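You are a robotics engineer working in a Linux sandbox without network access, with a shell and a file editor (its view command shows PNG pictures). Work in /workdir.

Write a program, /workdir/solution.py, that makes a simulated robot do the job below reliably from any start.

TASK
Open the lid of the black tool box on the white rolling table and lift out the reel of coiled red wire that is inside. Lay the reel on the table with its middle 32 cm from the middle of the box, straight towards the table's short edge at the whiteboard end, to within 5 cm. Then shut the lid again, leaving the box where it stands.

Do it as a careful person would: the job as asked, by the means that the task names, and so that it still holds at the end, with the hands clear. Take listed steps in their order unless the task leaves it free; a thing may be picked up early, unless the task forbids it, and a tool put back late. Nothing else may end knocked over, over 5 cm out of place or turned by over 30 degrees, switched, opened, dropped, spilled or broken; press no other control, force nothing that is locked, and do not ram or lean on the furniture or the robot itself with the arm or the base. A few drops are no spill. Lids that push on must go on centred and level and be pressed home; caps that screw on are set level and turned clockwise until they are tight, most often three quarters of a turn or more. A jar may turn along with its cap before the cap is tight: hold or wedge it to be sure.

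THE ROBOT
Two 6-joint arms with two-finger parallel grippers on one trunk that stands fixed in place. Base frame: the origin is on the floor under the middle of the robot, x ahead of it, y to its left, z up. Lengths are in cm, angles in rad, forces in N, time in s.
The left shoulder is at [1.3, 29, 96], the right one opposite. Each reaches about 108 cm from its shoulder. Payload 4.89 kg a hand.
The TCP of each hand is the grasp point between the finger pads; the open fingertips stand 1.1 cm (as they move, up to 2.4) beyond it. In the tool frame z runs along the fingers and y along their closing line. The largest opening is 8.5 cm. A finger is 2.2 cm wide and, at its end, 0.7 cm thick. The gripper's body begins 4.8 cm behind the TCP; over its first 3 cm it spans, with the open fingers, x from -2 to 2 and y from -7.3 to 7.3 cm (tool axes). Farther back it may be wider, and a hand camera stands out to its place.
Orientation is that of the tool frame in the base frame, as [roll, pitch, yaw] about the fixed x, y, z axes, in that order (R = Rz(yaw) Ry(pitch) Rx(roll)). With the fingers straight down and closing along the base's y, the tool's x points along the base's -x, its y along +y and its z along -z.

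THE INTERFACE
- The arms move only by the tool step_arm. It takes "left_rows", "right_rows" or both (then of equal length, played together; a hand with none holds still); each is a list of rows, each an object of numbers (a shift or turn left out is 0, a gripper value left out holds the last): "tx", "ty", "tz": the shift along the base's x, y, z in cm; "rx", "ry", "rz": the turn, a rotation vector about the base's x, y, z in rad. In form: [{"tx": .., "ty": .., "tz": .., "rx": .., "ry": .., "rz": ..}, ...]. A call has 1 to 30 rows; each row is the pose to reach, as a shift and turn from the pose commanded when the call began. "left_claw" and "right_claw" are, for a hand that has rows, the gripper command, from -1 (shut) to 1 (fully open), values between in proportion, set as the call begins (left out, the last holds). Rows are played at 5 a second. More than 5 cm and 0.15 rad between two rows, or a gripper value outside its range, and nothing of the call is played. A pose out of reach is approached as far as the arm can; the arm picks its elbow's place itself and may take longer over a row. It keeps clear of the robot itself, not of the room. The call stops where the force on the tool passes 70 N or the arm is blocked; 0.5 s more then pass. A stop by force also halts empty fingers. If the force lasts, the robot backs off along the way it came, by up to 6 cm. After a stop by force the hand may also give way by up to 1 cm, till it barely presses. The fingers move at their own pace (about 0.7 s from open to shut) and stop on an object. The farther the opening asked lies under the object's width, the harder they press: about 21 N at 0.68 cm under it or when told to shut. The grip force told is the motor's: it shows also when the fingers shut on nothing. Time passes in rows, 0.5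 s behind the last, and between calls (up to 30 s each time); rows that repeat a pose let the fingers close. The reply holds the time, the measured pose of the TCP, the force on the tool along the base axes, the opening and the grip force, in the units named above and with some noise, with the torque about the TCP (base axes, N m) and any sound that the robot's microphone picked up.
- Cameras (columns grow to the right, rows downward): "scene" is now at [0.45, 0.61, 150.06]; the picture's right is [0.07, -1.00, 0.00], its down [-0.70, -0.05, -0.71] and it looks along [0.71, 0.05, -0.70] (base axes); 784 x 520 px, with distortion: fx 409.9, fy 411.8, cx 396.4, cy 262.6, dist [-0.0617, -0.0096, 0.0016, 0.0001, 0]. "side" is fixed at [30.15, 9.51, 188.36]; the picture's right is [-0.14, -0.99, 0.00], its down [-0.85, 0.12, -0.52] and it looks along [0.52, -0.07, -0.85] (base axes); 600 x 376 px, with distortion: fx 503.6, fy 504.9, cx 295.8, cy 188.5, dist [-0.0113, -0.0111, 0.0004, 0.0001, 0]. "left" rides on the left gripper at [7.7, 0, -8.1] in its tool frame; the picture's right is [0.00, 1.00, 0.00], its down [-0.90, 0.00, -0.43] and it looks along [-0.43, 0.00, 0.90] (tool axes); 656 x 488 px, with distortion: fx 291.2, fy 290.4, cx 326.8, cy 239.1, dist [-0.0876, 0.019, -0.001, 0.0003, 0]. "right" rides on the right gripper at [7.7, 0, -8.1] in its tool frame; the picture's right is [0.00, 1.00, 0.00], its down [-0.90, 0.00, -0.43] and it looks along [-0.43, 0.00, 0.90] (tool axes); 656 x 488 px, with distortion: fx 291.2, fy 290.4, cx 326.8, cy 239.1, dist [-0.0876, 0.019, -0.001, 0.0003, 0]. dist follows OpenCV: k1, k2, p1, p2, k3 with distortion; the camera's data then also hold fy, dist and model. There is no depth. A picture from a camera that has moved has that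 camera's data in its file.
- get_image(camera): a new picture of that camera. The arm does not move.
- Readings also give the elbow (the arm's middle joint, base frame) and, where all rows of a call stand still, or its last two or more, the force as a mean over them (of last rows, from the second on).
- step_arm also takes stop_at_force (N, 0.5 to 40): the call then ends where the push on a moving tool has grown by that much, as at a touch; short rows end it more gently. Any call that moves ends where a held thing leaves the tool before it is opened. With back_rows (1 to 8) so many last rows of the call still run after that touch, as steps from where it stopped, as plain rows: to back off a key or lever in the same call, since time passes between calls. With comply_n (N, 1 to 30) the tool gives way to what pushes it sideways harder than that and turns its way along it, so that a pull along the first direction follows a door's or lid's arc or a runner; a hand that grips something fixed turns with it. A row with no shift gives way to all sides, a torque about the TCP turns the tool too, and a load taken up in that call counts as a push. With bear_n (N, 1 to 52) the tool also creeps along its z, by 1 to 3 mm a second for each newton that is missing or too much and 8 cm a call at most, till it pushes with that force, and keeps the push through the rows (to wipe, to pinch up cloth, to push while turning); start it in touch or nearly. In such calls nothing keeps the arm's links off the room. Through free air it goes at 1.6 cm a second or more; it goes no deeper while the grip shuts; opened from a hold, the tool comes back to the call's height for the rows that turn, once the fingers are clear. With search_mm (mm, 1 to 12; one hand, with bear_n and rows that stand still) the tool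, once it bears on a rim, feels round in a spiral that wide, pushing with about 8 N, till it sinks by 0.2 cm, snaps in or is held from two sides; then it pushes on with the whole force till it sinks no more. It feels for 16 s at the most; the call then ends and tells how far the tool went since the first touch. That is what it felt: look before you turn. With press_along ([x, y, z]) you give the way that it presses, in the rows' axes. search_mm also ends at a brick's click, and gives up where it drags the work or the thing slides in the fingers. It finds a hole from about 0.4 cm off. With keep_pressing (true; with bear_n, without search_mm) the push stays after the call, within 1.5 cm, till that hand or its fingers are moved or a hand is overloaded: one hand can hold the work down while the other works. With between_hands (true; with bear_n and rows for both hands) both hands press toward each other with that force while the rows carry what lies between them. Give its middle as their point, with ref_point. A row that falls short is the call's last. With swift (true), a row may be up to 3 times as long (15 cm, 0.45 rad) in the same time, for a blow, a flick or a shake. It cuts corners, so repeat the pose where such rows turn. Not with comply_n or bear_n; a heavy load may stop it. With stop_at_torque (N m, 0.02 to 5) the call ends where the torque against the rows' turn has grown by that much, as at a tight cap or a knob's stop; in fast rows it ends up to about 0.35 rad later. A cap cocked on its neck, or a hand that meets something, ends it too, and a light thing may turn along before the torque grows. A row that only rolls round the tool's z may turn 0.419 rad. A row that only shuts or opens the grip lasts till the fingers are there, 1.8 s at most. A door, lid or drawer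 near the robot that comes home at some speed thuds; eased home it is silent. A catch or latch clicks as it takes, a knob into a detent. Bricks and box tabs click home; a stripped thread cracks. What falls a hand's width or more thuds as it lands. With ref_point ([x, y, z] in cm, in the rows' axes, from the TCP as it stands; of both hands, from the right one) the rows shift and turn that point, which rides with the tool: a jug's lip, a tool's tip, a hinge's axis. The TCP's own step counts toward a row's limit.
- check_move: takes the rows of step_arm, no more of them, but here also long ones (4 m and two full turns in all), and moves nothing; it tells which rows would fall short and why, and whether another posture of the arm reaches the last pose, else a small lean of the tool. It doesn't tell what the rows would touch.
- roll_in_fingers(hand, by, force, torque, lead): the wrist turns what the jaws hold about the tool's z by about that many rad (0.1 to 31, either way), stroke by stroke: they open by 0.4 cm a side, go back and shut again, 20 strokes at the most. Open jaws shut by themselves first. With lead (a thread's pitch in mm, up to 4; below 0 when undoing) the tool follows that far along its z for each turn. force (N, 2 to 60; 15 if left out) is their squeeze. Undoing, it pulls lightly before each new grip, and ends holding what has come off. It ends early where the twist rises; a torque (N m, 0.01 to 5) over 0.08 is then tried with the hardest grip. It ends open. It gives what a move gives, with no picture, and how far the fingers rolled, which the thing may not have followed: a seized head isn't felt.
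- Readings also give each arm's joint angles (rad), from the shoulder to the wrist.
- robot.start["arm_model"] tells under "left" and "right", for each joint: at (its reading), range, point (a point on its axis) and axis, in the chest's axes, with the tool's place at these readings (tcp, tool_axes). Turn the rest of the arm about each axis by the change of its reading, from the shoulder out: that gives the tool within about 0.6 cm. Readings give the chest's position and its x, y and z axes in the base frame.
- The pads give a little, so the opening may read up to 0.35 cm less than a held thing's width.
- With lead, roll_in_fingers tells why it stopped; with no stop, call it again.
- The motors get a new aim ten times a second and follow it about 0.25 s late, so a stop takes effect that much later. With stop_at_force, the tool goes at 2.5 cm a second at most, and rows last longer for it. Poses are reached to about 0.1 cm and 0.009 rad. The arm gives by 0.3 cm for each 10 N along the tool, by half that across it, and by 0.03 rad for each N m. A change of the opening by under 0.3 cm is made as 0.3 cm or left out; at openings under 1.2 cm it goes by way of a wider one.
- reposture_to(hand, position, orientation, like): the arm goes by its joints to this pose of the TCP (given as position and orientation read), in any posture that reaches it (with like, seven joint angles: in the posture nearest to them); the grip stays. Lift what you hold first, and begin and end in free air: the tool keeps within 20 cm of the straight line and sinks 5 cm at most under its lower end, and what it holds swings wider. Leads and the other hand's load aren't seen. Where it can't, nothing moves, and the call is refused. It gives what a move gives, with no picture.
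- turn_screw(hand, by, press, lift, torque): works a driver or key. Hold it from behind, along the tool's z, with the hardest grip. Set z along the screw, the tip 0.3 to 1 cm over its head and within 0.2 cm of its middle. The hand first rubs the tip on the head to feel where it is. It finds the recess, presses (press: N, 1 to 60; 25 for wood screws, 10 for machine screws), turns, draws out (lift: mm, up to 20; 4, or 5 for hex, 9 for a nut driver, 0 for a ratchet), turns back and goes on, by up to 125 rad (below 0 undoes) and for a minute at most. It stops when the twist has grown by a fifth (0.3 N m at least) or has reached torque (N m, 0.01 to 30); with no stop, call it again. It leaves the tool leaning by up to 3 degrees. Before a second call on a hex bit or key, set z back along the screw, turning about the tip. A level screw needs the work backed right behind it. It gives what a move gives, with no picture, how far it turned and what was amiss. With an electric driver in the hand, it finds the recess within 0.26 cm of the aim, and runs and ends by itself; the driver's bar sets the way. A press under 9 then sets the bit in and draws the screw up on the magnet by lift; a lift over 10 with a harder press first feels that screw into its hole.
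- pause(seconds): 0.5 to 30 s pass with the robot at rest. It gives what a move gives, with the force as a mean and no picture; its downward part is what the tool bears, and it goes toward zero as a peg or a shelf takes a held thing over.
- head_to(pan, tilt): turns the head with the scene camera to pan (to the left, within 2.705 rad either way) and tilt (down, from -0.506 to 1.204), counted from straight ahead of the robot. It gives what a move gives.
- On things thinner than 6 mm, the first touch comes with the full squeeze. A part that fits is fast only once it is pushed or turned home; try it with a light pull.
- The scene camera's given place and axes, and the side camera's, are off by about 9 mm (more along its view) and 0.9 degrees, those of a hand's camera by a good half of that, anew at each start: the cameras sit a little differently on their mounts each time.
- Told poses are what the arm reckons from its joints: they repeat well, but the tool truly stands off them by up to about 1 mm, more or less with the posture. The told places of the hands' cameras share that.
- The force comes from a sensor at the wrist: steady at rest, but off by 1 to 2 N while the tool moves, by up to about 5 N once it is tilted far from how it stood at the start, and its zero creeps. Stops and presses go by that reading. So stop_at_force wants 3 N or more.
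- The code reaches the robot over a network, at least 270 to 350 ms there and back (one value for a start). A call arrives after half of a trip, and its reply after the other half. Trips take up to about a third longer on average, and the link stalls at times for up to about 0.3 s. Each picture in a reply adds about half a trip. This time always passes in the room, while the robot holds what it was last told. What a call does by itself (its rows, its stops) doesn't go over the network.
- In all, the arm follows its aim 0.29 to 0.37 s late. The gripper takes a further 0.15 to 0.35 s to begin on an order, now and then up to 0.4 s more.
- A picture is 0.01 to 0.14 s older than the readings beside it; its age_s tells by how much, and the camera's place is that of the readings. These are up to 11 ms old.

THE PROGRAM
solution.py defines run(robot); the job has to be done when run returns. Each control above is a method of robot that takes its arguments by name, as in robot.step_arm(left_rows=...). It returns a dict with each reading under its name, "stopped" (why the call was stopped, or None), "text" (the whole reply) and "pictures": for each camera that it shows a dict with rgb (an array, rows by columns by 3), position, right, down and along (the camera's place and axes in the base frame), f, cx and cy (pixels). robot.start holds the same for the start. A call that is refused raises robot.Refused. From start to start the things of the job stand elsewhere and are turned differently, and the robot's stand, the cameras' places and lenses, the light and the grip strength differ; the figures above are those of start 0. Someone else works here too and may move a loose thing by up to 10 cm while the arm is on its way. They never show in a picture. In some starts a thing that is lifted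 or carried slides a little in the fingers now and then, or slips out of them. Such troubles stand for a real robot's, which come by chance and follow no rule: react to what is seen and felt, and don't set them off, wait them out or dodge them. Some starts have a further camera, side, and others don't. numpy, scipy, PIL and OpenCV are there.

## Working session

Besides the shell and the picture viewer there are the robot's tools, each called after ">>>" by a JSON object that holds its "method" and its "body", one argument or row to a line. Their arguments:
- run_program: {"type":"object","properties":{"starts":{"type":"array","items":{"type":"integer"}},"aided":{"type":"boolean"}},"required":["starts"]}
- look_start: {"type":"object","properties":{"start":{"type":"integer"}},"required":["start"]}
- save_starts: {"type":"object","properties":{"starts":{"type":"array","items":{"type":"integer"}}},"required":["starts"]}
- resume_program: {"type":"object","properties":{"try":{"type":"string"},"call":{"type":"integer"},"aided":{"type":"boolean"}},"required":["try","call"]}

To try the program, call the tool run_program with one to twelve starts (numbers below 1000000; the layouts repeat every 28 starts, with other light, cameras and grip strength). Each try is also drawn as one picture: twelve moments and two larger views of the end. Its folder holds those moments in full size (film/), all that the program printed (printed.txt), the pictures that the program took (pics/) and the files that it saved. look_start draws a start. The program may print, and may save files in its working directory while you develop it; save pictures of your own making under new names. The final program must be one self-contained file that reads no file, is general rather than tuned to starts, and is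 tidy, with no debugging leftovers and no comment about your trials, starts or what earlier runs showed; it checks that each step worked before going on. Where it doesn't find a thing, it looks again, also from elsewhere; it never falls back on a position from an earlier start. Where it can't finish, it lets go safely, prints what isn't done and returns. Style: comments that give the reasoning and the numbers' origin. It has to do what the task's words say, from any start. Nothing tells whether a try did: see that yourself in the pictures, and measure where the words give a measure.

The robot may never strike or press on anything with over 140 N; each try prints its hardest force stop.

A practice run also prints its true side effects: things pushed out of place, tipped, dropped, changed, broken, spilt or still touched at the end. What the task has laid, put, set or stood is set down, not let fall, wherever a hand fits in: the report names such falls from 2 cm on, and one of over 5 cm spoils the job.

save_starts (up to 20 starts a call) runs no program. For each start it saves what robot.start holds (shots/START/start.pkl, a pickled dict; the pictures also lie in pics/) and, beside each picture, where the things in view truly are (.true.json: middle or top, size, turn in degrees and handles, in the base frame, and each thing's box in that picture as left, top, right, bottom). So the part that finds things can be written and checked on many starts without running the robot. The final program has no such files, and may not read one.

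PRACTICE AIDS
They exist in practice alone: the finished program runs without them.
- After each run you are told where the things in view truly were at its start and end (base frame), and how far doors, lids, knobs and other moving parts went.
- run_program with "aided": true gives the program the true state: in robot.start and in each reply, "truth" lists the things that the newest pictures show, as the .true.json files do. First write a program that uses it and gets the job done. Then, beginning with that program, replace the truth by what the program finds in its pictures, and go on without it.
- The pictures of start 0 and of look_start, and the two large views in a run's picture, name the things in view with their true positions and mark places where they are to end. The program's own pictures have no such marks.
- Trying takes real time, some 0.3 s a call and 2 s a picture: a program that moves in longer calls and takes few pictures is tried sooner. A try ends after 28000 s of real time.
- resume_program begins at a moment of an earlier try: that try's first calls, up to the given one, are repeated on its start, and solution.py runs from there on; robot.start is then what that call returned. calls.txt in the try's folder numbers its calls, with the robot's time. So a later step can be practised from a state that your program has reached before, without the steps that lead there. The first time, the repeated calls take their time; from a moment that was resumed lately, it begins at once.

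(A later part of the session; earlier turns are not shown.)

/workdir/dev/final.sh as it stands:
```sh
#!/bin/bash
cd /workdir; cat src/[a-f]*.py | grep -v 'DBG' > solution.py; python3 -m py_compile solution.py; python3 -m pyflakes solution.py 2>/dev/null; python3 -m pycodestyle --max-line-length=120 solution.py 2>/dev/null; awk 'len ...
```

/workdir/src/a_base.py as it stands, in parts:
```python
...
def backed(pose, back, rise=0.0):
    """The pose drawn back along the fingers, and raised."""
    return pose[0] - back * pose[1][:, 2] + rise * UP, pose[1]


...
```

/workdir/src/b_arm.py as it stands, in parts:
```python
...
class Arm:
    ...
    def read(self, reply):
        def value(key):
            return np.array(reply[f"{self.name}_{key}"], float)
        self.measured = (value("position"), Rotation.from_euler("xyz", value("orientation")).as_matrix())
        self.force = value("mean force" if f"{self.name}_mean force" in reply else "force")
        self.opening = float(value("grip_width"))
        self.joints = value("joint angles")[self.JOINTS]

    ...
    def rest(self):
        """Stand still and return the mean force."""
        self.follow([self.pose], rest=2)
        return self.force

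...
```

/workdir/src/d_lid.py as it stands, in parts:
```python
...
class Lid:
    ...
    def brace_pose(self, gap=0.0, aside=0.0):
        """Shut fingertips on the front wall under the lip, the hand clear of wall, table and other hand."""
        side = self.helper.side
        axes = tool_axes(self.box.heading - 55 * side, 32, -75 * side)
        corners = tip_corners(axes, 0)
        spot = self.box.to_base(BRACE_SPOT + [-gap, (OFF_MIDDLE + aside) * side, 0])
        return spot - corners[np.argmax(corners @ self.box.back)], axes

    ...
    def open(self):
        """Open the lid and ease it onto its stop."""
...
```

```bash
cd /workdir && cat src/c_vision.py
```

```text
# ------------------------------------------------------------------ vision

class View:
    """One picture with its camera model."""

    def __init__(self, picture):
        self.rgb = np.asarray(picture["rgb"], np.float32)
        self.place = np.array(picture["position"], float)
        self.axes = np.array([picture[k] for k in ("right", "down", "along")], float)
        self.focal = np.array([picture["f"], picture.get("fy", picture["f"])])
        self.centre = np.array([picture["cx"], picture["cy"]])
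        self.dist = np.array(picture.get("dist", np.zeros(5)), float)
        self.size = np.array(self.rgb.shape[1::-1])
        # Differences of log brightness do not depend on light or exposure.
        self.shade = np.log(cv2.GaussianBlur(self.rgb.mean(axis=2), (0, 0), 0.8) + 10)
        self.hidden = np.zeros(self.shade.shape, np.uint8)

    def flat(self, points):
        """Pinhole coordinates, in which straight edges stay straight."""
        local = (np.asarray(points, float) - self.place) @ self.axes.T
        return local[..., :2] / np.maximum(local[..., 2:], 1e-3)

    def pixel(self, points):
        # The lens model folds back far outside the picture, hence the clip.
        x, y = np.moveaxis(np.clip(self.flat(points), -1.6, 1.6), -1, 0)
        k1, k2, p1, p2, k3 = self.dist
        r2 = x * x + y * y
        gain = 1 + r2 * (k1 + r2 * (k2 + r2 * k3))
        bent = [x * gain + 2 * p1 * x * y + p2 * (r2 + 2 * x * x),
                y * gain + 2 * p2 * x * y + p1 * (r2 + 2 * y * y)]
        return np.stack(bent, axis=-1) * self.focal + self.centre

    def scale(self, point):
        """Pixels to the centimetre at this point."""
        return self.focal[0] / np.linalg.norm(point - self.place)

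    def on_level(self, pixels, height):
        """Where the rays through these pixels meet a level plane."""
        matrix = np.array([[self.focal[0], 0, self.centre[0]],
                           [0, self.focal[1], self.centre[1]], [0, 0, 1]])
        pixels = np.asarray(pixels, float).reshape(-1, 1, 2)
        flat = cv2.undistortPoints(pixels, matrix, self.dist).reshape(-1, 2)
        rays = np.c_[flat, np.ones(len(flat))] @ self.axes
        return self.place + rays * ((height - self.place[2]) / np.minimum(rays[:, 2:], -1e-3))

    def sample(self, pixels, image=None):
        image = self.shade if image is None else image
        return map_coordinates(image, [pixels[..., 1], pixels[..., 0]], order=1, mode="nearest")

    def shows(self, pixels):
        inside = np.all((pixels > 3) & (pixels < self.size - 4), axis=-1)
        return inside & (self.sample(pixels, self.hidden) == 0)

    def hide(self, spheres):
        """Mark what these spheres (parts of the robot) cover."""
        depth = (spheres[:, :3] - self.place) @ self.axes[2]
        for sphere, ahead in zip(spheres[depth > 2.5], depth[depth > 2.5]):
            sight = unit(sphere[:3] - self.place)
            across = unit(np.cross(sight, self.axes[1]))
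            ring = np.outer(CIRCLE[:, 0], across) + np.outer(CIRCLE[:, 1], np.cross(sight, across))
            # The extra centimetre is for the error of the camera's place.
            rim = self.pixel(sphere[:3] + ring * (sphere[3] + min(1.0, 0.04 * ahead)))
            cv2.fillConvexPoly(self.hidden, cv2.convexHull(rim.astype(np.int32)), 1)


CIRCLE = np.array([(np.cos(t), np.sin(t)) for t in np.radians(np.arange(0, 360, 15))])


def rounded_ring(half_u, half_v, z, radius=1.6):
    arc = np.radians([0, 45, 90])
    return [(su * (half_u - radius + radius * np.cos(t)), sv * (half_v - radius + radius * np.sin(t)), z)
            for su in (-1, 1) for sv in (-1, 1) for t in arc]


# The box as convex parts in its own frame, shut and open.
BODY = np.array(rounded_ring(9.8, 18.7, 0.3) + rounded_ring(10.4, 19.6, 12.3))
COVER = np.array(rounded_ring(10.4, 19.6, 12.4) + rounded_ring(10.1, 19.5, 16.8) + rounded_ring(9.3, 19.0, 17.8))
SHUT = [np.vstack([BODY, COVER])]
OPEN = [BODY, on_lid(COVER - HINGE, OPEN_DEGREES)]
CLASP = np.array([-11.0, 11.2, 12.0])
# The ends of the fully open finger pads, in the tool frame.
PADS = [np.array(list(itertools.product((-1.1, 1.1), (4.26 * side, 4.96 * side), (-0.7, 1.1)))) for side in (-1, 1)]


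def grain(shape):
    """The length in which a shape's outline is searched: 1 cm for the box, 0.25 cm for the pads."""
    return np.ptp(np.vstack(shape), axis=0).max() / 40


def outline(view, frame, shape, spacing):
    """Points along a shape's silhouette, their pixels, and their outward normals in the picture."""
    parts = [frame.to_base(part) for part in shape]
    flats = [view.flat(part).astype(np.float32) for part in parts]
    found = []
    for part, flat in zip(parts, flats):
        hull = cv2.convexHull(flat, returnPoints=False)[:, 0]
        points, ahead = [], []
        for start, end in zip(part[hull], part[np.roll(hull, -1)]):
            count = max(1, round(np.linalg.norm(end - start) / spacing))
            points.append(start + np.outer((np.arange(count) + 0.5) / count, end - start))
            ahead.append(points[-1] + 0.01 * unit(end - start))
        points = np.vstack(points)
        pixels = view.pixel(points)
        normals = (view.pixel(np.vstack(ahead)) - pixels)[:, ::-1] * [1, -1]
        normals /= np.linalg.norm(normals, axis=1, keepdims=True) + 1e-12
        normals *= np.sign(np.sum(normals * (pixels - pixels.mean(axis=0)), axis=1))[:, None]
        # Where two black parts overlap or nearly meet, no edge shows.
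        free = np.ones(len(points), bool)
        for other in (cv2.convexHull(f) for f in flats if f is not flat):
            free &= [cv2.pointPolygonTest(other, (x, y), True) < -0.05 for x, y in view.flat(points)]
        found.append(np.c_[points, pixels, normals][free])
    return np.split(np.vstack(found), [3, 5], axis=1)


def outline_contrast(view, frame, shape, reach):
    """Share of the outline that is dark `reach` grains inside and light as far outside (0 to 1)."""
    points, pixels, normals = outline(view, frame, shape, 2 * grain(shape))
    normals = normals * max(3.0, reach * grain(shape) * view.scale(points.mean(axis=0)))
    seen = view.shows(pixels + normals) & view.shows(pixels - normals)
    if seen.mean() < 0.4:
        return 0.0
    step = view.sample(pixels + normals) - view.sample(pixels - normals)
    return float(np.clip(step[seen] / 0.4, -1, 1).sum() / max(seen.sum(), 0.7 * len(seen)))


def clasp_contrast(view, box):
    """How much lighter the two metal clasps are than the wall between them."""
    shades = [view.sample(view.pixel(box.to_base([CLASP * [1, v, 1]])))[0] for v in (-1, 1, -0.5, 0.5)]
    return min(shades[:2]) - max(shades[2:])


def edge_offsets(view, pixels, normals, reach):
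    """For each pixel: how far along its normal the steepest rise of brightness lies, and how steep it is."""
    steps = np.arange(-reach - 1, reach + 1.01, 0.5)
    shade = view.sample(pixels[:, None] + steps[:, None] * normals[:, None])
    rise = shade[:, 4:] - shade[:, :-4]
    best = np.argmax(rise * (1 - 0.3 * np.abs(steps[2:-2]) / reach), axis=1)
    return steps[2:-2][best], rise[np.arange(len(best)), best]


def fit_outline(view, frame, shape, free):
    """Move a dark shape till its outline fits the picture, starting within 3 grains of it.

    `free` names what may change: x, y, z and h (the heading).
    """
    ways = np.eye(4)[["xyzh".index(letter) for letter in free]]
    for slack in (3.0, 2.1, 1.5, 0.9, 0.9):
        points, pixels, normals = outline(view, frame, shape, grain(shape))
        scale = grain(shape) * view.scale(points.mean(axis=0))
        reach = max(3, round(slack * scale))
        offsets, rise = edge_offsets(view, pixels, normals, reach)
        keep = (rise > 0.06) & view.shows(pixels + reach * normals) & view.shows(pixels - reach * normals)
        if keep.sum() < 25:
            break
        local, normals = frame.to_local(points[keep]), normals[keep]
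        edges = pixels[keep] + offsets[keep, None] * normals

        def moved(change):
            return Frame(frame.origin + change @ ways[:, :3], frame.heading + change @ ways[:, 3])

        def misses(change):
            return np.sum((view.pixel(moved(change).to_base(local)) - edges) * normals, axis=1) / scale

        frame = moved(least_squares(misses, np.zeros(len(free)), loss="cauchy", f_scale=slack / 3).x)
    return frame


def best_fit(view, guesses, shape, free):
    """Fit the likeliest of many guesses; return the best fit's outline contrast, and the fit."""
    guesses = sorted(guesses, key=lambda frame: -outline_contrast(view, frame, shape, 2.0))
    fits = [fit_outline(view, frame, shape, free) for frame in guesses[:3]]
    return max(((outline_contrast(view, frame, shape, 0.7), frame) for frame in fits), key=lambda fit: fit[0])


def find_pads(view):
    """How far from their place the open pads seem to be, in a view placed in the tool frame; or None."""
    guesses = [Frame(shift, 0) for shift in itertools.product(np.arange(-1.5, 1.6, 0.5), repeat=3)]
    contrast, pads = best_fit(view, guesses, PADS, "xyz")
    DBG('pads',None,contrast,pads.origin,pads.heading)
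    # About 40% of this outline runs over the dark fingers and gives no contrast.
    return pads.origin if contrast > 0.35 and np.linalg.norm(pads.origin) < 2.8 else None


def search_box(view):
    """The shut box anywhere on a table top in this picture, or None."""
    # Places whose inside is dark are shortlisted, then judged by their outline.
    columns, rows = np.meshgrid(np.arange(0, view.size[0], 7), np.arange(0, view.size[1], 7))
    middles = view.on_level(np.c_[columns.ravel(), rows.ravel()], TABLE_HEIGHT + 9) - 9 * UP
    middles = middles[np.linalg.norm(middles[:, :2], axis=1) < 140]
    inside = np.array(list(itertools.product((-7, 7), (-16, -8, 0, 8, 16), (3, 14))))
    around = np.array([(u, v, 0) for u in (-13, 0) for v in (-25, 25)] + [(-14, v, 0) for v in (-12, 0, 12)])
    shortlist = []
    for heading in range(-90, 90, 10):
        axes = turn(UP, heading)
        dark = view.pixel(middles[:, None] + inside @ axes.T)
        light = view.pixel(middles[:, None] + around @ axes.T)
        score = (np.median(view.sample(light), axis=1) - np.percentile(view.sample(dark), 85, axis=1))
        score[view.shows(dark).mean(axis=1) < 0.6] = -9
        shortlist += [(score[i], Frame(middles[i], heading)) for i in np.argsort(-score)[:25]]
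    if not shortlist:
        return None
    shortlist.sort(key=lambda entry: -entry[0])
    # The height is left free only to take up the error of the camera's place.
    contrast, box = best_fit(view, [box for _, box in shortlist[:150]], SHUT, "xyzh")
    DBG('search',None,contrast,clasp_contrast(view, box),box.origin[2])
    if contrast < 0.7 or clasp_contrast(view, box) < 0.15 or abs(box.origin[2] - TABLE_HEIGHT) > 8:
        return None
    return Frame([*box.origin[:2], TABLE_HEIGHT], box.heading)


def locate_box(view, guess):
    """The box within 12 cm of a guess, and whether its lid is open; None if it is not there."""
    guesses = [guess.shifted([u, v, 0]) for u, v in itertools.product(range(-12, 13, 3), repeat=2)]
    fits = [best_fit(view, guesses, shape, "xyh") for shape in (SHUT, OPEN)]
    DBG('locate',None,fits[0][0],fits[1][0])
    is_open = fits[1][0] > fits[0][0]
    contrast, box = fits[is_open]
    return (box, is_open) if contrast > 0.7 else None


def find_table(view, box):
    """The table's heading, from the long straight edge in front of the box; None if there is none."""
    u, v = np.meshgrid(np.arange(-45, -12, 0.5), np.arange(-60, 60, 1.0), indexing="ij")

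    def edge_length(frame):
        pixels = view.pixel(frame.to_base(np.dstack([u, v, np.zeros(u.shape)])))
        shade, seen = view.sample(pixels), view.shows(pixels)
        lengths = (np.minimum(np.abs(shade[2:] - shade[:-2]) / 0.15, 1) * (seen[2:] & seen[:-2])).sum(axis=1)
        return lengths.max() - np.median(lengths)

    table = max((Frame(box.origin, box.heading + degrees) for degrees in np.arange(-45, 45)), key=edge_length)
    DBG('table',None,table.heading-box.heading,edge_length(table))
    return table.heading if edge_length(table) > 55 else None


CELL = 0.15


def from_above(view, box, height):
    """A level grid (u, v) over the box and the free end of the table, and its pixels in this view."""
    u, v = np.meshgrid(np.arange(-23, 35, CELL), np.arange(-48, 21, CELL), indexing="ij")
    return u, v, view.pixel(box.to_base(np.dstack([u, v, np.full(u.shape, height)])))


def find_reel(view, box):
    """The spot (on the table's level) under the reel, if it lies flat; else None.

    Its upper flange is an even ring, lighter than box and table, round a dark hole 1.8 cm wide.
    """
    u, v, pixels = from_above(view, box, REEL_HEIGHT + BOX_FLOOR / 2)
    shade = view.sample(pixels)
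    x, y = np.mgrid[-26:27, -26:27] * CELL
    radius, sector = np.hypot(x, y), np.floor(np.arctan2(y, x) / (np.pi / 4)) % 8

    def mean(image, mask):
        return cv2.filter2D(image.astype(np.float32), -1, (mask / mask.sum()).astype(np.float32))

    def sectors(inner, outer):
        return np.array([mean(shade, (radius > inner) & (radius < outer) & (sector == k)) for k in range(8)])

    flange = sectors(1.3, 2.4)
    hole = flange.min(axis=0) - np.ptp(flange, axis=0) - mean(shade, radius < 0.7)
    edge = np.median(flange - sectors(3.1, 3.8), axis=0)
    # The white flange is a third (0.28 in log) lighter than the table; half of that is asked for.
    score = np.minimum(hole / 3, edge) * (mean(view.shows(pixels), radius < 2.4) > 0.9)
    best = np.unravel_index(np.argmax(score), score.shape)
    DBG('reel',None,np.array([u[best],v[best],score[best],hole[best],edge[best],score[np.hypot(u-u[best],v-v[best])>3].max()]))
    if score[best] < 0.14:
        return None
    near = (np.hypot(u - u[best], v - v[best]) < 1.0) & (hole > 0.7 * hole[best])
    return box.to_base([u[near].mean(), v[near].mean(), 0])


def find_coil(view, box):
    """The red coil of a reel on its rim: the area seen (cm2), the spot under it, and its axis; or None."""
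    u, v, pixels = from_above(view, box, 1.6 * REEL_RADIUS)
    red, green = (np.log(view.sample(pixels, cv2.blur(view.rgb[..., i], (3, 3))) + 10) for i in (0, 1))
    # Taking off the median removes the camera's colour cast.
    mask = (red - green - np.median(red - green) > 0.3) & view.shows(pixels)
    count, labels, stats, _ = cv2.connectedComponentsWithStats(mask.astype(np.uint8))
    # The whole coil shows as 2.4 by 5.3 cm, narrower along its axis.
    patches = [(stats[i, cv2.CC_STAT_AREA] * CELL ** 2, i) for i in range(1, count)]
    DBG('coil',None,sorted(round(p[0],1) for p in patches)[-3:])
    area, label = max((patch for patch in patches if 5 < patch[0] < 25), default=(0, None))
    if label is None:
        return None
    cells = np.c_[u[labels == label], v[labels == label]]
    narrow = np.linalg.eigh(np.cov(cells.T))[1][:, 0]
    return area, box.to_base([*cells.mean(axis=0), 0]), box.axes[:, :2] @ narrow
```

```bash
cd /workdir && cat src/d_lid.py
```

```text
# --------------------------------------------------------------------- lid

FEEL_OPENING = 3.6      # takes in the lip even if its height is 1.3 cm off
EDGE_OPENING = 5.0      # takes in the lid's edge with 1.8 cm to spare on each side
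OFF_MIDDLE = 1.8        # where the 7 cm wide lip is pinched, so that the bracing wrist clears the box's corner
LIP_LAG = -8.0          # level fingers would hang the wrist down to the table's edge
PROP_DEGREES = 50.0     # well short of the lid's balance at about 62 degrees
AJAR_DEGREES = 2.5      # here the lid comes to lie on its catch
PRESS_SPOT = np.array([-6.5, 0.0, 17.9])    # on the shut lid, between its front and its handle


class Lid:
    """Opens and shuts the lid with one hand, while the other braces or props.

    A hand that turned with the lid all the way would end out of reach, so there
    are two grips: on the lip's faces, the only hold a shut lid gives, and from
    the open side on wall and lip together (the edge). The `lag` of a grip is
    the angle by which the fingers rise from the plane of the lid's rim.
    """

    def __init__(self, box, hand, helper):
        self.box, self.hand, self.helper = box, hand, helper
        self.grip, self.propped = None, False       # what holds the lid just now
        # The two hands come in from either side, as far as the wrist allows, to make room.
        for self.lip_slant in (-20, -15, -10):
            if hand.ease([self.lip_pose(), self.lip_pose(gap=4.0)]) > 0.27:
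                break
        # The less the lag changes on the way, the less the edge has to slide in the pinch.
        for self.last_pitch, self.edge_slant in itertools.product(range(40, 10, -5), (0, -10, -20, -30)):
            edge = [self.edge_pose(PROP_DEGREES), self.edge_pose(OPEN_DEGREES)]
            if hand.ease(edge) > 0.5:
                break
        others = [self.lip_pose(), self.lip_pose(PROP_DEGREES), raised(self.press_pose(), 8)]
        self.in_reach = min(hand.ease(edge + others), helper.ease([self.brace_pose(), self.prop_pose()])) > 0

    def finger_pose(self, tip, degrees, lag, slant, opening):
        """Jaws one above the other, the leading corners of their tips round `tip` (lid frame)."""
        box, side = self.box, self.hand.side
        axes = tool_axes(box.heading + slant * side, 0, 90 * side)
        lead = np.max(tip_corners(axes, opening) @ box.back) * box.back
        lead += (tip_reach(opening) * axes[:, 2] @ box.left) * box.left
        tipped = turn(box.left, degrees - lag)
        return box.to_base(on_lid(tip, degrees)) - tipped @ lead, tipped @ axes

    def lip_pose(self, degrees=0.0, gap=0.05, rise=0.0, opening=LIP_THICKNESS):
        tip = [LID_FRONT - gap, OFF_MIDDLE * self.helper.side, LIP_MIDDLE + rise]
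        return self.finger_pose(tip, degrees, LIP_LAG, self.lip_slant, opening)

    def edge_pose(self, degrees):
        """Pinching the edge. With the tips 1.4 cm past the lip the outer one just clears the wall."""
        # A pinch at under 50 degrees of lag squeezes the edge out, while
        # fingers that point up by over 12 degrees hang the wrist down to the table.
        lag = degrees - np.interp(degrees, [PROP_DEGREES, OPEN_DEGREES], [-12, self.last_pitch])
        along, _, across = turn([0, 1, 0], -lag).T
        width = (LIP_CORNER - RIM_CORNER) @ across
        return self.finger_pose(LIP_CORNER + 1.4 * along - width / 2 * across, degrees, lag,
                                self.edge_slant, width)

    def brace_pose(self, gap=0.0, aside=0.0):
        """Shut fingertips on the front wall under the lip, the hand clear of wall, table and other hand."""
        side = self.helper.side
        axes = tool_axes(self.box.heading - 55 * side, 32, -75 * side)
        corners = tip_corners(axes, 0)
        spot = self.box.to_base(BRACE_SPOT + [-gap, (OFF_MIDDLE + aside) * side, 0])
        return spot - corners[np.argmax(corners @ self.box.back)], axes

    def prop_pose(self, degrees=PROP_DEGREES, gap=0.0):
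        """Shut fingers, 2.2 cm deep under the rim near the lid's corner."""
        side = self.helper.side
        axes = tool_axes(self.box.heading - 40 * side, 10, -90 * side)
        rim = self.box.to_base(on_lid(RIM_CORNER + [0, 14 * side, 0], degrees))
        return rim - (0.9 + gap) * UP - (tip_reach(0) - 2.2) * axes[:, 2], axes

    def press_pose(self):
        """Shut fingertips on the shut lid; leaning back gives the arm 8 cm more reach."""
        axes = tool_axes(self.box.heading, 70)
        corners = tip_corners(axes, 0)
        return self.box.to_base(PRESS_SPOT) - corners[np.argmin(corners[:, 2])], axes

    def swing(self, start, end):
        """Follow the lid's arc in the present grip; 3 degrees a row are 5.5 cm a second."""
        angles = np.linspace(start, end, int(abs(end - start) / 3) + 2)
        self.hand.move([self.grip(degrees) for degrees in angles], rest=2)
        if self.hand.opening < 0.4:
            raise Trouble("the lid slipped out of the fingers")

    def pinch(self, grip, least, most):
        if not least < self.hand.jaws(0) < most:
            raise Trouble(f"the jaws shut to {self.hand.opening:.1f} cm, which does not fit the lid")
        self.grip = grip

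    def face_lip(self):
        self.hand.travel(self.lip_pose(gap=4.0, rise=14.0), opening=FEEL_OPENING)
        self.hand.rest()
        self.hand.move([self.lip_pose(gap=2.5, opening=FEEL_OPENING)], stop_at_force=6.0)

    def feel_front(self, degrees):
        """With the jaws round the lip, touch the lid's front wall and correct the box's place by it."""
        hand, inward = self.hand, turn(self.box.left, degrees) @ self.box.back
        hand.move([self.lip_pose(degrees, gap=2.0, opening=FEEL_OPENING)], step=1.5)
        if not hand.touch(3.5 * inward):
            raise Trouble("the fingers did not meet the lid's front")
        off = (hand.measured[0] - self.lip_pose(degrees, opening=FEEL_OPENING)[0]) @ inward
        self.box = self.box.shifted([off / (inward @ self.box.back), 0, 0])

    def feel_top(self, force=3.0):
        """From close above, touch or press the lid's top; return how far it lies over its shut height."""
        hand, shut = self.hand, self.press_pose()
        met = hand.touch((shut[0][2] - 1.5 - hand.pose[0][2]) * UP, force)
        height = hand.measured[0][2] - shut[0][2]
        if not met:
            raise Trouble("the fingers did not meet the lid's top")
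        hand.move([raised(shut, height + 1.0)], step=0.5)
        return height

    def face_top(self):
        self.hand.travel(raised(self.press_pose(), 8), opening=0)
        self.hand.rest()
        self.hand.move([raised(self.press_pose(), 2.0)], stop_at_force=6.0)

    def take_lip(self, degrees):
        self.hand.move([self.lip_pose(degrees)], step=0.5)
        idle = self.hand.rest()
        self.idle = idle # DBG
        self.pinch(self.lip_pose, 0.5, 1.2)
        return idle

    def take_edge(self, degrees):
        self.hand.move([self.edge_pose(degrees)], step=1.5)
        self.idle = self.hand.rest() # DBG
        self.pinch(self.edge_pose, 0.9, 2.0)

    def let_go(self, opening):
        self.grip = None
        self.hand.jaws(opening)
        self.hand.move([backed(self.hand.pose, 7)], step=2.0)

    def pop_catch(self):
        """Pinch the lip and lift it bit by bit while the hands squeeze the box between lip and foot.

        Alone, the box tips at 10 N on the lip. Each newton of squeeze adds about
        one more, by its leverage and by the brace's friction. As both hands act
        on one upright line and cancel out, the box neither slides nor turns.
        """
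        hand, brace, back = self.hand, self.helper, self.box.back
        hand_idle = self.take_lip(0)
        beside = self.brace_pose(gap=1.0, aside=4.0)
        path = [backed(self.brace_pose(gap=4.0, aside=8.0), 12, 12), backed(self.brace_pose(gap=2.0, aside=4.0), 6, 2),
                beside, self.brace_pose(gap=1.0)]
        brace.travel(path[0], opening=0)
        brace.move(path[1:], step=2.0)
        brace_idle = brace.rest()
        brace.move([self.brace_pose(gap=0.1)], step=0.5)
        held, spot = hand.pose, self.brace_pose()
        pull = push = rise = squeeze = lift = risen = 0.0
        for _ in range(40):
            tipping = risen > 0.3 and lift > 8
            wanted = max(6.0, lift - 1.0) + (4.0 if tipping else 0.0)
            # The two arms in series give 0.06 cm for each newton.
            change = np.clip(0.05 * (wanted - squeeze), -0.05, 0.2)
            push += change if squeeze < 3 else change / 2
            pull += 0 if squeeze < 3 else change / 2
            rise += 0.12 if squeeze > wanted - 3 and not tipping else 0
            stopped = play({hand: [(held[0] - pull * back + rise * UP, held[1])] * 3,
                            brace: [(spot[0] + push * back - rise / 3 * UP, spot[1])] * 3})
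            squeeze, lift = (brace_idle - brace.force) @ back, (hand_idle - hand.force)[2]
            risen = hand.measured[0][2] - held[0][2]
            most = max(lift, locals().get('most', 0)) # DBG
            # Free of the catch, the lid weighs about 3 N at its lip.
            free = risen > 0.45 and lift < 6.5
            if stopped or free or lift > 42 or hand.opening < 0.4:
                break
        DBG('catch',None,most)
        play({hand: [(held[0] + (rise if free else 0) * UP, held[1])] * 2,
              brace: [self.brace_pose(gap=0.3)] * 2})
        brace.move(path[::-1], step=3.0)
        if hand.opening < 0.4:
            raise Trouble("the lip slipped out of the fingers")
        if not free:
            raise Trouble(f"the catch held at {lift:.0f} N")

    def prop(self):
        """Bring the other hand under the rim, so that this one can change its grip."""
        under = self.prop_pose(gap=1.5)
        self.helper.travel(backed(under, 10), opening=0)
        self.helper.move([under], step=2.0)
        if not self.helper.touch(3.0 * UP):
            raise Trouble("the other hand did not meet the lid's rim")
        self.propped = True
        DBG('propped',self,self.helper.measured[0]-self.prop_pose()[0])

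    def unprop(self):
        self.propped = False
        under = self.prop_pose(gap=1.5)
        self.helper.move([under, backed(under, 10)], step=2.0)
        self.helper.park()

    def open(self):
        """Open the lid and ease it onto its stop."""
        self.face_top()
        self.box = self.box.shifted([0, 0, self.feel_top()])
        self.hand.move([raised(self.press_pose(), 8)])
        self.face_lip()
        self.feel_front(0)
        DBG('lip',self)
        self.pop_catch()
        DBG('popped',self)
        self.swing(4, PROP_DEGREES)
        self.prop()
        self.let_go(FEEL_OPENING)
        self.hand.move([backed(self.edge_pose(PROP_DEGREES), 7)], opening=EDGE_OPENING)
        self.take_edge(PROP_DEGREES)
        DBG('changed',self)
        self.unprop()
        self.swing(PROP_DEGREES, OPEN_DEGREES - 0.5)
        self.let_go(EDGE_OPENING)
        DBG('open',self)

    def lower(self):
        """Ease the open lid down onto its catch."""
        self.hand.travel(backed(self.edge_pose(OPEN_DEGREES), 10), opening=EDGE_OPENING)
        self.take_edge(OPEN_DEGREES)
        DBG('regrip',self)
        self.swing(OPEN_DEGREES, PROP_DEGREES)
        self.prop()
        self.let_go(EDGE_OPENING)
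        self.hand.move([self.lip_pose(PROP_DEGREES, gap=6.0)], opening=FEEL_OPENING)
        DBG('before',self)
        self.feel_front(PROP_DEGREES)
        DBG('felt',self)
        self.take_lip(PROP_DEGREES)
        DBG('changed',self)
        self.unprop()
        self.swing(PROP_DEGREES, AJAR_DEGREES)
        DBG('ajar',self)
        # The arm is stiffer across the fingers than along them, so from here the catch snaps in more softly.
        self.hand.touch(-1.8 * UP, 20.0)
        DBG('home',self)
        self.grip = None
        self.hand.jaws(FEEL_OPENING)
        self.hand.move([self.lip_pose(gap=2.5, rise=1.0), self.lip_pose(gap=4.0, rise=14.0)], step=2.0)
        DBG('away',self)

    def press_home(self):
        """Feel whether the lid lies as low as it did when shut; if not, press on it, harder each time."""
        self.face_top()
        forces = [20.0, 30.0, 40.0]
        # Lying on its catch, the lid is 0.65 cm higher at this spot.
        while self.feel_top() > 0.3:
            DBG('AJAR',self)
            if not forces:
                raise Trouble("the lid stays ajar")
            self.feel_top(forces.pop(0))
        DBG('then',self,self.hand.pose[0][2]-1-self.press_pose()[0][2])
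        self.hand.move([raised(self.press_pose(), 8)])

    def ease_off(self):
        """After a trouble, bring the lid to a rest with whichever hand has it, and withdraw both."""
        hand, helper = self.hand, self.helper
        if self.grip and hand.opening > 0.4:
            self.propped = False
            helper.withdraw()
            now = min(range(round(OPEN_DEGREES)), key=lambda d: np.linalg.norm(self.grip(d)[0] - hand.pose[0]))
            end = OPEN_DEGREES if self.grip == self.edge_pose else min(now, AJAR_DEGREES)
            hand.follow([self.grip(degrees) for degrees in np.linspace(now, end, 20)])
        hand.jaws(EDGE_OPENING)
        hand.withdraw()
        if self.propped:
            # At 7 degrees the fingers still fit between the lid and the box.
            helper.follow([self.prop_pose(degrees) for degrees in np.linspace(PROP_DEGREES, 7, 20)])
        helper.withdraw()
```

```bash
cd /workdir && cat src/e_reel.py src/f_job.py
```

```text
# -------------------------------------------------------------------- reel

CARRY_RISE = 15.5       # takes the reel 3.5 cm over the rim, in case it slides in the fingers


def clearance(spheres, box, degrees):
    """The least gap between these spheres and the box with its lid at this angle."""
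    local = box.to_local(spheres[:, :3])
    over_rim = local[:, 2] - HINGE[2]
    # Measured from the middle of the walls, which taper by 0.05 cm per cm.
    out = np.abs(local[:, :2]) - [10.15, 19.35] - 0.05 * np.minimum(over_rim, 0)[:, None]
    level = np.linalg.norm(np.maximum(out, 0), axis=1) - np.minimum(out.max(axis=1), 0)
    walls = np.hypot(level, np.maximum(over_rim, 0)) - LID_WALL / 2
    half = np.array([10.9, 19.6, 4.0])
    in_lid = (local - HINGE) @ turn([0, 1, 0], degrees) - half * [-1, 0, 1]
    lid = np.linalg.norm(np.maximum(np.abs(in_lid) - half, 0), axis=1)
    return np.min(np.minimum(walls, lid) - spheres[:, 3])


def reel_pose(foot, heading, lean):
    """Jaws across both flanges of the reel that lies on `foot`, the fingertips 0.4 cm over the ground.

    The hand leans about its closing line only, so the reel stays flat in it.
    """
    axes = tool_axes(heading, 90 - lean)
    corners = tip_corners(axes, 2 * REEL_RADIUS)
    pads = (tip_reach(2 * REEL_RADIUS) - 1.0) * axes[:, 2]
    return foot - pads * [1, 1, 0] + (0.4 - corners[:, 2].min()) * UP, axes


def judge(arm, pose, box, degrees, opening=FULL_OPENING):
    """How good a pose at the reel is (0 or less: unusable), and the roll of the last joint there."""
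    joints = arm.solve(pose)
    above = None if joints is None else arm.solve(raised(pose, CARRY_RISE), joints)
    if above is None:
        return 0.0, 0.0
    # Beyond 2 cm of room and 0.6 rad of bend in the elbow, more is no better.
    room = clearance(arm.spheres(joints, opening), box, degrees) / 2.0
    return min(room, (min(joints[2], above[2]) - 0.2) / 0.4, 1.0), joints[5]


def plan_carry(arms, start, end, box, degrees):
    """The arm and the grip (lean, heading at the start, heading at the end) that suit best, or None."""
    headings = box.heading + np.arange(0, 360, 30)
    best, plan = 0.15, None
    for lean, arm in itertools.product((0, -8, 8, -16, 16, -24, 24), arms):
        ceiling = 1 - abs(lean) / 80
        if ceiling <= best:
            break
        picks = [(*judge(arm, reel_pose(start, heading, lean), box, degrees), heading) for heading in headings]
        if max(picks)[0] * ceiling <= best:
            continue
        places = [(*judge(arm, reel_pose(end, heading, lean), box, degrees), heading) for heading in headings]
        for (first, roll, heading), (second, last_roll, last) in itertools.product(picks, places):
            # The wrist has to get from one to the other the short way.
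            twist = abs((last - heading + 180) % 360 - 180)
            if twist <= 90 and abs(last_roll - roll) < 2.2:
                score = min(first, second) * ceiling - twist / 1000 - abs(roll) / 100
                if score > best:
                    best, plan = score, (arm, lean, heading, last)
    return plan


def holds_reel(arm):
    # Sunk in the fingers, it is still held by its coil, which is a little narrower than the flanges.
    return 2 * REEL_RADIUS - 1.5 < arm.opening < 2 * REEL_RADIUS + 0.5


def set_down(arm, pose):
    """From above this pose, lower the held reel until it stands."""
    arm.move([raised(pose, 3.0)], step=2.0)
    # A reel that has slid in the fingers lands early; a second touch tells that from a false stop.
    landed = arm.touch(-4.0 * UP)
    if landed and arm.measured[0][2] > pose[0][2] + 0.5:
        landed = arm.touch((pose[0][2] - 1.0 - arm.pose[0][2]) * UP)
    DBG('landed',None,landed,arm.measured[0]-pose[0],arm.opening)
    if not landed:
        raise Trouble("the reel did not meet the table")


def rise_from(arm, pose):
    arm.follow([raised(arm.pose, pose[0][2] + CARRY_RISE - arm.pose[0][2])], step=2.0)


def carry(arm, pick, place):
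    """From above the reel: take it, lift it over the rim, set it down, and rise."""
    try:
        arm.rest()
        arm.move([pick], step=0.55, stop_at_force=5.0)
        arm.jaws(0)
        DBG('gripped',None,arm.opening)
        if not holds_reel(arm):
            raise Trouble(f"the jaws shut to {arm.opening:.1f} cm, not on the reel")
        arm.move([raised(pick, 1.0), raised(pick, CARRY_RISE), raised(place, CARRY_RISE)], step=1.5)
        DBG('carried',None,arm.opening)
        if not holds_reel(arm):
            raise Trouble("the reel slipped out of the fingers")
        set_down(arm, place)
    except Trouble:
        arm.rest()      # the jaws need a moment to shut on nothing
        if holds_reel(arm):
            nearer = min(pick, place, key=lambda pose: np.linalg.norm((pose[0] - arm.pose[0])[:2]))
            arm.follow([raised(nearer, max(3.0, arm.pose[0][2] - nearer[0][2]))], step=1.5)
            set_down(arm, nearer)
        raise
    finally:
        arm.jaws(FULL_OPENING)
        rise_from(arm, pick)


def plan_drag(arms, top, shift, box, degrees):
    """The arm and the pose that best put shut fingertips on this point, to go on by `shift`."""
    options = []
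    for arm, lean, heading in itertools.product(arms, (0, -16, 16, -32, 32), range(0, 360, 15)):
        axes = tool_axes(box.heading + heading, 90 - lean)
        corners = tip_corners(axes, 0)
        place = top - corners[corners[:, 2] < corners[:, 2].min() + 0.1].mean(axis=0)
        score = min(judge(arm, (point, axes), box, degrees, 0)[0] for point in (place, place + shift))
        options.append((score - abs(lean) / 200, arm, (place, axes)))
    score, arm, pose = max(options, key=lambda option: option[0])
    if score <= 0:
        raise Trouble("the reel is out of reach")
    return arm, pose


def drag(arm, pose, shift):
    """From above the reel: draw it along by its top with shut fingertips, and rise.

    This gets it out of a corner, and lays it flat if it stands on its rim.
    """
    arm.rest()
    arm.follow([raised(pose, 2.0)], stop_at_force=6.0)
    if arm.touch(-3.5 * UP):
        DBG('top',None,arm.measured[0]-pose[0])
        arm.follow([arm.shifted(shift)], step=0.4, bear_n=4.0, press_along=[0, 0, -1])
        DBG('dragged',None,arm.measured[0]-pose[0],arm.force)
        arm.pose = arm.measured
    rise_from(arm, pose)
    arm.jaws(FULL_OPENING)


# --------------------------------------------------------------------- job

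TRIES = 5
HEAD_POSES = [(0.1, 0.65), (0.6, 0.7), (-0.5, 0.7), (0.1, 0.95), (0.1, 0.4)]
# Places of a hand's camera and the points it faces, in the box frame.
BOX_LOOKS = [((-24, 0, 46), (3, 0, 12)), ((-30, -14, 50), (3, 0, 12)), ((-30, 14, 50), (3, 0, 12))]
REEL_LOOKS = [((-10, -28, 38), (0, -28, 0)), ((-7, -6, 38), (0, -6, 0)), ((-7, 10, 38), (0, 10, 0)),
              ((-22, -12, 38), (-16, -12, 0)), ((-4, -36, 38), (18, -34, 0))]


class Job:
    def __init__(self, robot):
        self.robot = robot
        self.arms = [Arm(robot, "left"), Arm(robot, "right")]
        self.box = self.table_heading = self.view = None
        self.is_open, self.latched, self.reel_set_down = False, True, False

    @property
    def lid_degrees(self):
        return OPEN_DEGREES if self.is_open else 0.0

    def nearest(self, point):
        return sorted(self.arms, key=lambda arm: np.linalg.norm(self.box.to_base(point) - arm.pivots[0]))

    def make_room(self, arm=None):
        for other in self.arms:
            if other is not arm:
                other.park()

    def head_view(self):
        view = View(self.robot.get_image(camera="scene")["pictures"]["scene"])
        for arm in self.arms:
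            view.hide(arm.spheres(arm.joints, arm.opening))
        return view

    def hand_views(self, looks, arms):
        """Pictures from each of these places that an arm can reach."""
        for place, target in self.box.to_base(looks):
            # Rolling the camera round to the far side brings the wrist nearer to the shoulder.
            for roll, arm in itertools.product((0, 60, -60), arms):
                pose = camera_pose(place, target, self.box.heading, roll)
                if arm.ease([pose]):
                    self.make_room(arm)
                    arm.travel(pose, opening=FULL_OPENING)
                    yield arm.look()
                    break

    def find_box(self):
        for arm in self.arms:
            arm.calibrate()
            arm.park()
        for pan, tilt in HEAD_POSES:
            self.robot.head_to(pan=pan, tilt=tilt)
            view = self.head_view()
            self.box = search_box(view)
            self.table_heading = find_table(view, self.box) if self.box else None
            if self.table_heading is not None:
                return
        raise Trouble("no shut black box behind a table's edge is in sight")

    def choose_lid(self):
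        arms = self.nearest(HINGE)
        for lid in (Lid(self.box, *arms), Lid(self.box, *arms[::-1])):
            if lid.in_reach:
                return lid
        raise Trouble("the lid is out of reach")

    def survey(self):
        """Look at the box from close by, to learn its place and whether it is open."""
        lid = self.choose_lid()
        for self.view in self.hand_views(BOX_LOOKS, [lid.hand, lid.helper]):
            found = locate_box(self.view, self.box)
            if found:
                box, self.is_open = found
                DBG('survey',None,self.box.to_local(box.origin),box.heading-self.box.heading,self.is_open)
                # A place known by touch is better than a picture's, unless the box has moved since.
                moved = np.linalg.norm(box.origin - self.box.origin) > 1.2 or abs(box.heading - self.box.heading) > 2.5
                if self.latched or moved:
                    self.box = box
                return
        raise Trouble("the box is not where it was seen")

    def bring_lid(self, wanted_open):
        """Open or shut the lid from whatever state it is in, until a picture shows it so."""
        for tries_left in range(TRIES, -1, -1):
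            self.survey()
            if self.is_open == wanted_open and (self.is_open or self.latched):
                return
            if not tries_left:
                raise Trouble("the lid would not " + ("open" if wanted_open else "shut"))
            lid = self.choose_lid()
            self.make_room(lid.hand)
            try:
                if self.is_open:
                    lid.lower()
                if not self.latched:
                    lid.press_home()
                self.latched = not wanted_open
                if wanted_open:
                    lid.open()
                self.box = lid.box
            except Trouble as trouble:
                print(f"Easing off, as {trouble}.")
                lid.ease_off()

    def search_reel(self):
        """The spot under the reel, and its axis if it stands on its rim; from new views if need be."""
        coils = []
        for view in itertools.chain([self.view], self.hand_views(REEL_LOOKS, self.nearest(GOAL / 2))):
            reel = find_reel(view, self.box)
            if reel is not None:
                return reel, None
            coils += filter(None, [find_coil(view, self.box)])
        if not coils:
            raise Trouble("the reel is not in sight")
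        return max(coils, key=lambda coil: coil[0])[1:]

    def in_box(self, reel):
        return np.all(np.abs(self.box.to_local(reel)[:2]) < [10, 19])

    def foot(self, reel):
        return reel + BOX_FLOOR * self.in_box(reel) * UP

    def free_reel(self, reel, axis, goal):
        """Draw a reel that cannot be gripped 5 cm toward open ground; if on its rim, along its axis."""
        way = unit((self.box.origin if self.in_box(reel) else goal) - reel)
        shift = 5.0 * way if axis is None else np.copysign(5.0, axis @ way) * axis
        top = self.foot(reel) + (REEL_HEIGHT if axis is None else 2 * REEL_RADIUS) * UP
        arm, pose = plan_drag(self.arms, top, shift, self.box, self.lid_degrees)
        DBG('drag',None,arm.name,self.box.to_local(top),self.box.axes.T@shift,self.box.axes.T@pose[1][:,2])
        self.make_room(arm)
        arm.travel(raised(pose, CARRY_RISE), opening=0)
        drag(arm, pose, shift)
        self.view = arm.look()

    def carry_reel(self, reel, goal, arm, lean, heading, last_heading):
        DBG('plan',None,arm.name,lean,heading-self.box.heading,last_heading-self.box.heading)
        self.make_room(arm)
        arm.travel(raised(reel_pose(self.foot(reel), heading, lean), CARRY_RISE), opening=FULL_OPENING)
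        # A last look from right above, as the reel, or the box with it, may have been moved meanwhile.
        view = arm.look()
        seen = find_reel(view, self.box)
        if seen is None or np.linalg.norm(seen - reel) > 1.5:
            self.survey()
            self.view = self.view if seen is None else view
            return
        try:
            carry(arm, reel_pose(self.foot(seen), heading, lean), reel_pose(goal, last_heading, lean))
            self.reel_set_down = True
        except Trouble as trouble:
            print(f"Looking for the reel again, as {trouble}.")
        self.view = arm.look()

    def lay_reel(self):
        """Move the reel from wherever it is seen, until it has been set down and shows flat on its place."""
        for _ in range(2 * TRIES):
            goal = Frame(self.box.origin, self.table_heading).to_base(GOAL)
            reel, axis = self.search_reel()
            # 2 cm here leave 3 cm of the tolerance for the error of the pictures.
            if self.reel_set_down and axis is None and np.linalg.norm(reel - goal) < 2.0:
                return
            self.reel_set_down = False
            plan = axis is None and plan_carry(self.arms, self.foot(reel), goal, self.box, self.lid_degrees)
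            if plan:
                self.carry_reel(reel, goal, *plan)
            else:
                self.free_reel(reel, axis, goal)
        raise Trouble("the reel would not stay on its place")


def run(robot):
    _wrap(robot) # DBG
    job = Job(robot)
    steps = [("find the box", job.find_box),
             ("open the lid", lambda: job.bring_lid(True)),
             ("lay the reel on the table", job.lay_reel),
             ("shut the lid", lambda: job.bring_lid(False)),
             ("see that the reel is still on its place", job.lay_reel)]
    for index, (_, step) in enumerate(steps):
        try:
            step()
        except Trouble as trouble:
            print(f"Stopped, as {trouble}. Not done:", "; ".join(name for name, _ in steps[index:]))
            break
    else:
        print("The reel lies on its place and the lid is shut.")
    # Each step lets go and draws back even when it fails, so the way to the parking places is free.
    for arm in job.arms:
        try:
            arm.park()
        except Trouble as trouble:
            print(f"Not parked, as {trouble}.")
```

```bash
cd /workdir && cp -r src src_old4 && python3 - <<'EOF'
import re
def sub(path, old, new):
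    s = open(path).read()
    assert s.count(old) == 1, (path, old, s.count(old))
    open(path, 'w').write(s.replace(old, new))

sub('src/d_lid.py', "        self.idle = self.hand.rest() # DBG\n", "        self.hand.rest()\n        self.idle = self.hand.force # DBG\n")
sub('src/d_lid.py', '''        beside = self.brace_pose(gap=1.0, aside=4.0)
        path = [backed(self.brace_pose(gap=4.0, aside=8.0), 12, 12), backed(self.brace_pose(gap=2.0, aside=4.0), 6, 2),
                beside, self.brace_pose(gap=1.0)]
''', '''        # The brace comes in from its own side and slips under the other hand last.
        path = [backed(self.brace_pose(gap=4.0, aside=8.0), 12, 12),
                backed(self.brace_pose(gap=2.0, aside=4.0), 6, 2),
                self.brace_pose(gap=1.0, aside=4.0),
                self.brace_pose(gap=1.0)]
''')
sub('src/d_lid.py', '"""Ease the open lid down onto its catch."""', '"""Ease the open lid down onto its catch, and press its lip home."""')
sub('src/d_lid.py', '''            if stopped or free or lift > 42 or hand.opening < 0.4:''', '''            # A catch takes 40 N at the most; what holds more is not forced.
            if stopped or free or lift > 42 or hand.opening < 0.4:''')
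sub('src/f_job.py', '''TRIES = 5
HEAD_POSES =''', '''TRIES = 5
# Pan and tilt (rad): straight at the table first, then to both sides, nearer and farther.
HEAD_POSES =''')
s = open('src/c_vision.py').read()
print(repr(s[-80:])); print(repr(open('src/d_lid.py').read()[:90]))
for f in 'abcdef':
    import glob
    p = glob.glob(f'src/{f}_*.py')[0]
    t = open(p).read()
    print(p, repr(t[:20]), repr(t[-20:]))
EOF
```

```text
'   return area, box.to_base([*cells.mean(axis=0), 0]), box.axes[:, :2] @ narrow\n'
'\n# --------------------------------------------------------------------- lid\n\nFEEL_OPENING'
src/a_base.py '"""Open the tool box' ' 1, 0], degrees).T\n\n'
src/b_arm.py '\n# -----------------' '7.7, 0, -8.1], axes\n'
src/c_vision.py '\n# -----------------' 'xes[:, :2] @ narrow\n'
src/d_lid.py '\n# -----------------' '  helper.withdraw()\n'
src/e_reel.py '\n\n# ----------------' '.jaws(FULL_OPENING)\n'
src/f_job.py '\n\n# ----------------' 'ed, as {trouble}.")\n'
```

```bash
cd /workdir && python3 - <<'EOF'
import glob
for p in sorted(glob.glob('src/[a-f]*.py')):
    t = open(p).read().strip('\n') + '\n'
    if not p.startswith('src/a_'):
        t = '\n\n' + t
    open(p, 'w').write(t)
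EOF
dev/final.sh; grep -n -B3 '^# ------' solution.py | head -60; grep -n -i 'dbg\|truth\|start 0\|trial' solution.py; md5sum solution.py; cp solution.py dev/final_v1.py
```

```text
1204 solution.py
23-    """A step did not work; the text says what was seen or felt."""
24-
25-
26:# ---------------------------------------------------------------- geometry
--
83-    return backed(pose, 0, rise)
84-
85-
86:# ------------------------------------------------- the things, as measured
--
107-    return HINGE + np.asarray(points, float) @ turn([0, 1, 0], degrees).T
108-
109-
110:# -------------------------------------------------------------------- arms
--
333-    return place - axes @ [7.7, 0, -8.1], axes
334-
335-
336:# ------------------------------------------------------------------ vision
--
618-    return area, box.to_base([*cells.mean(axis=0), 0]), box.axes[:, :2] @ narrow
619-
620-
621:# --------------------------------------------------------------------- lid
--
877-        helper.withdraw()
878-
879-
880:# -------------------------------------------------------------------- reel
--
1013-    arm.jaws(FULL_OPENING)
1014-
1015-
1016:# --------------------------------------------------------------------- job
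f1e8ad5cf4c0b1f7eef2821b029f2265  solution.py
```

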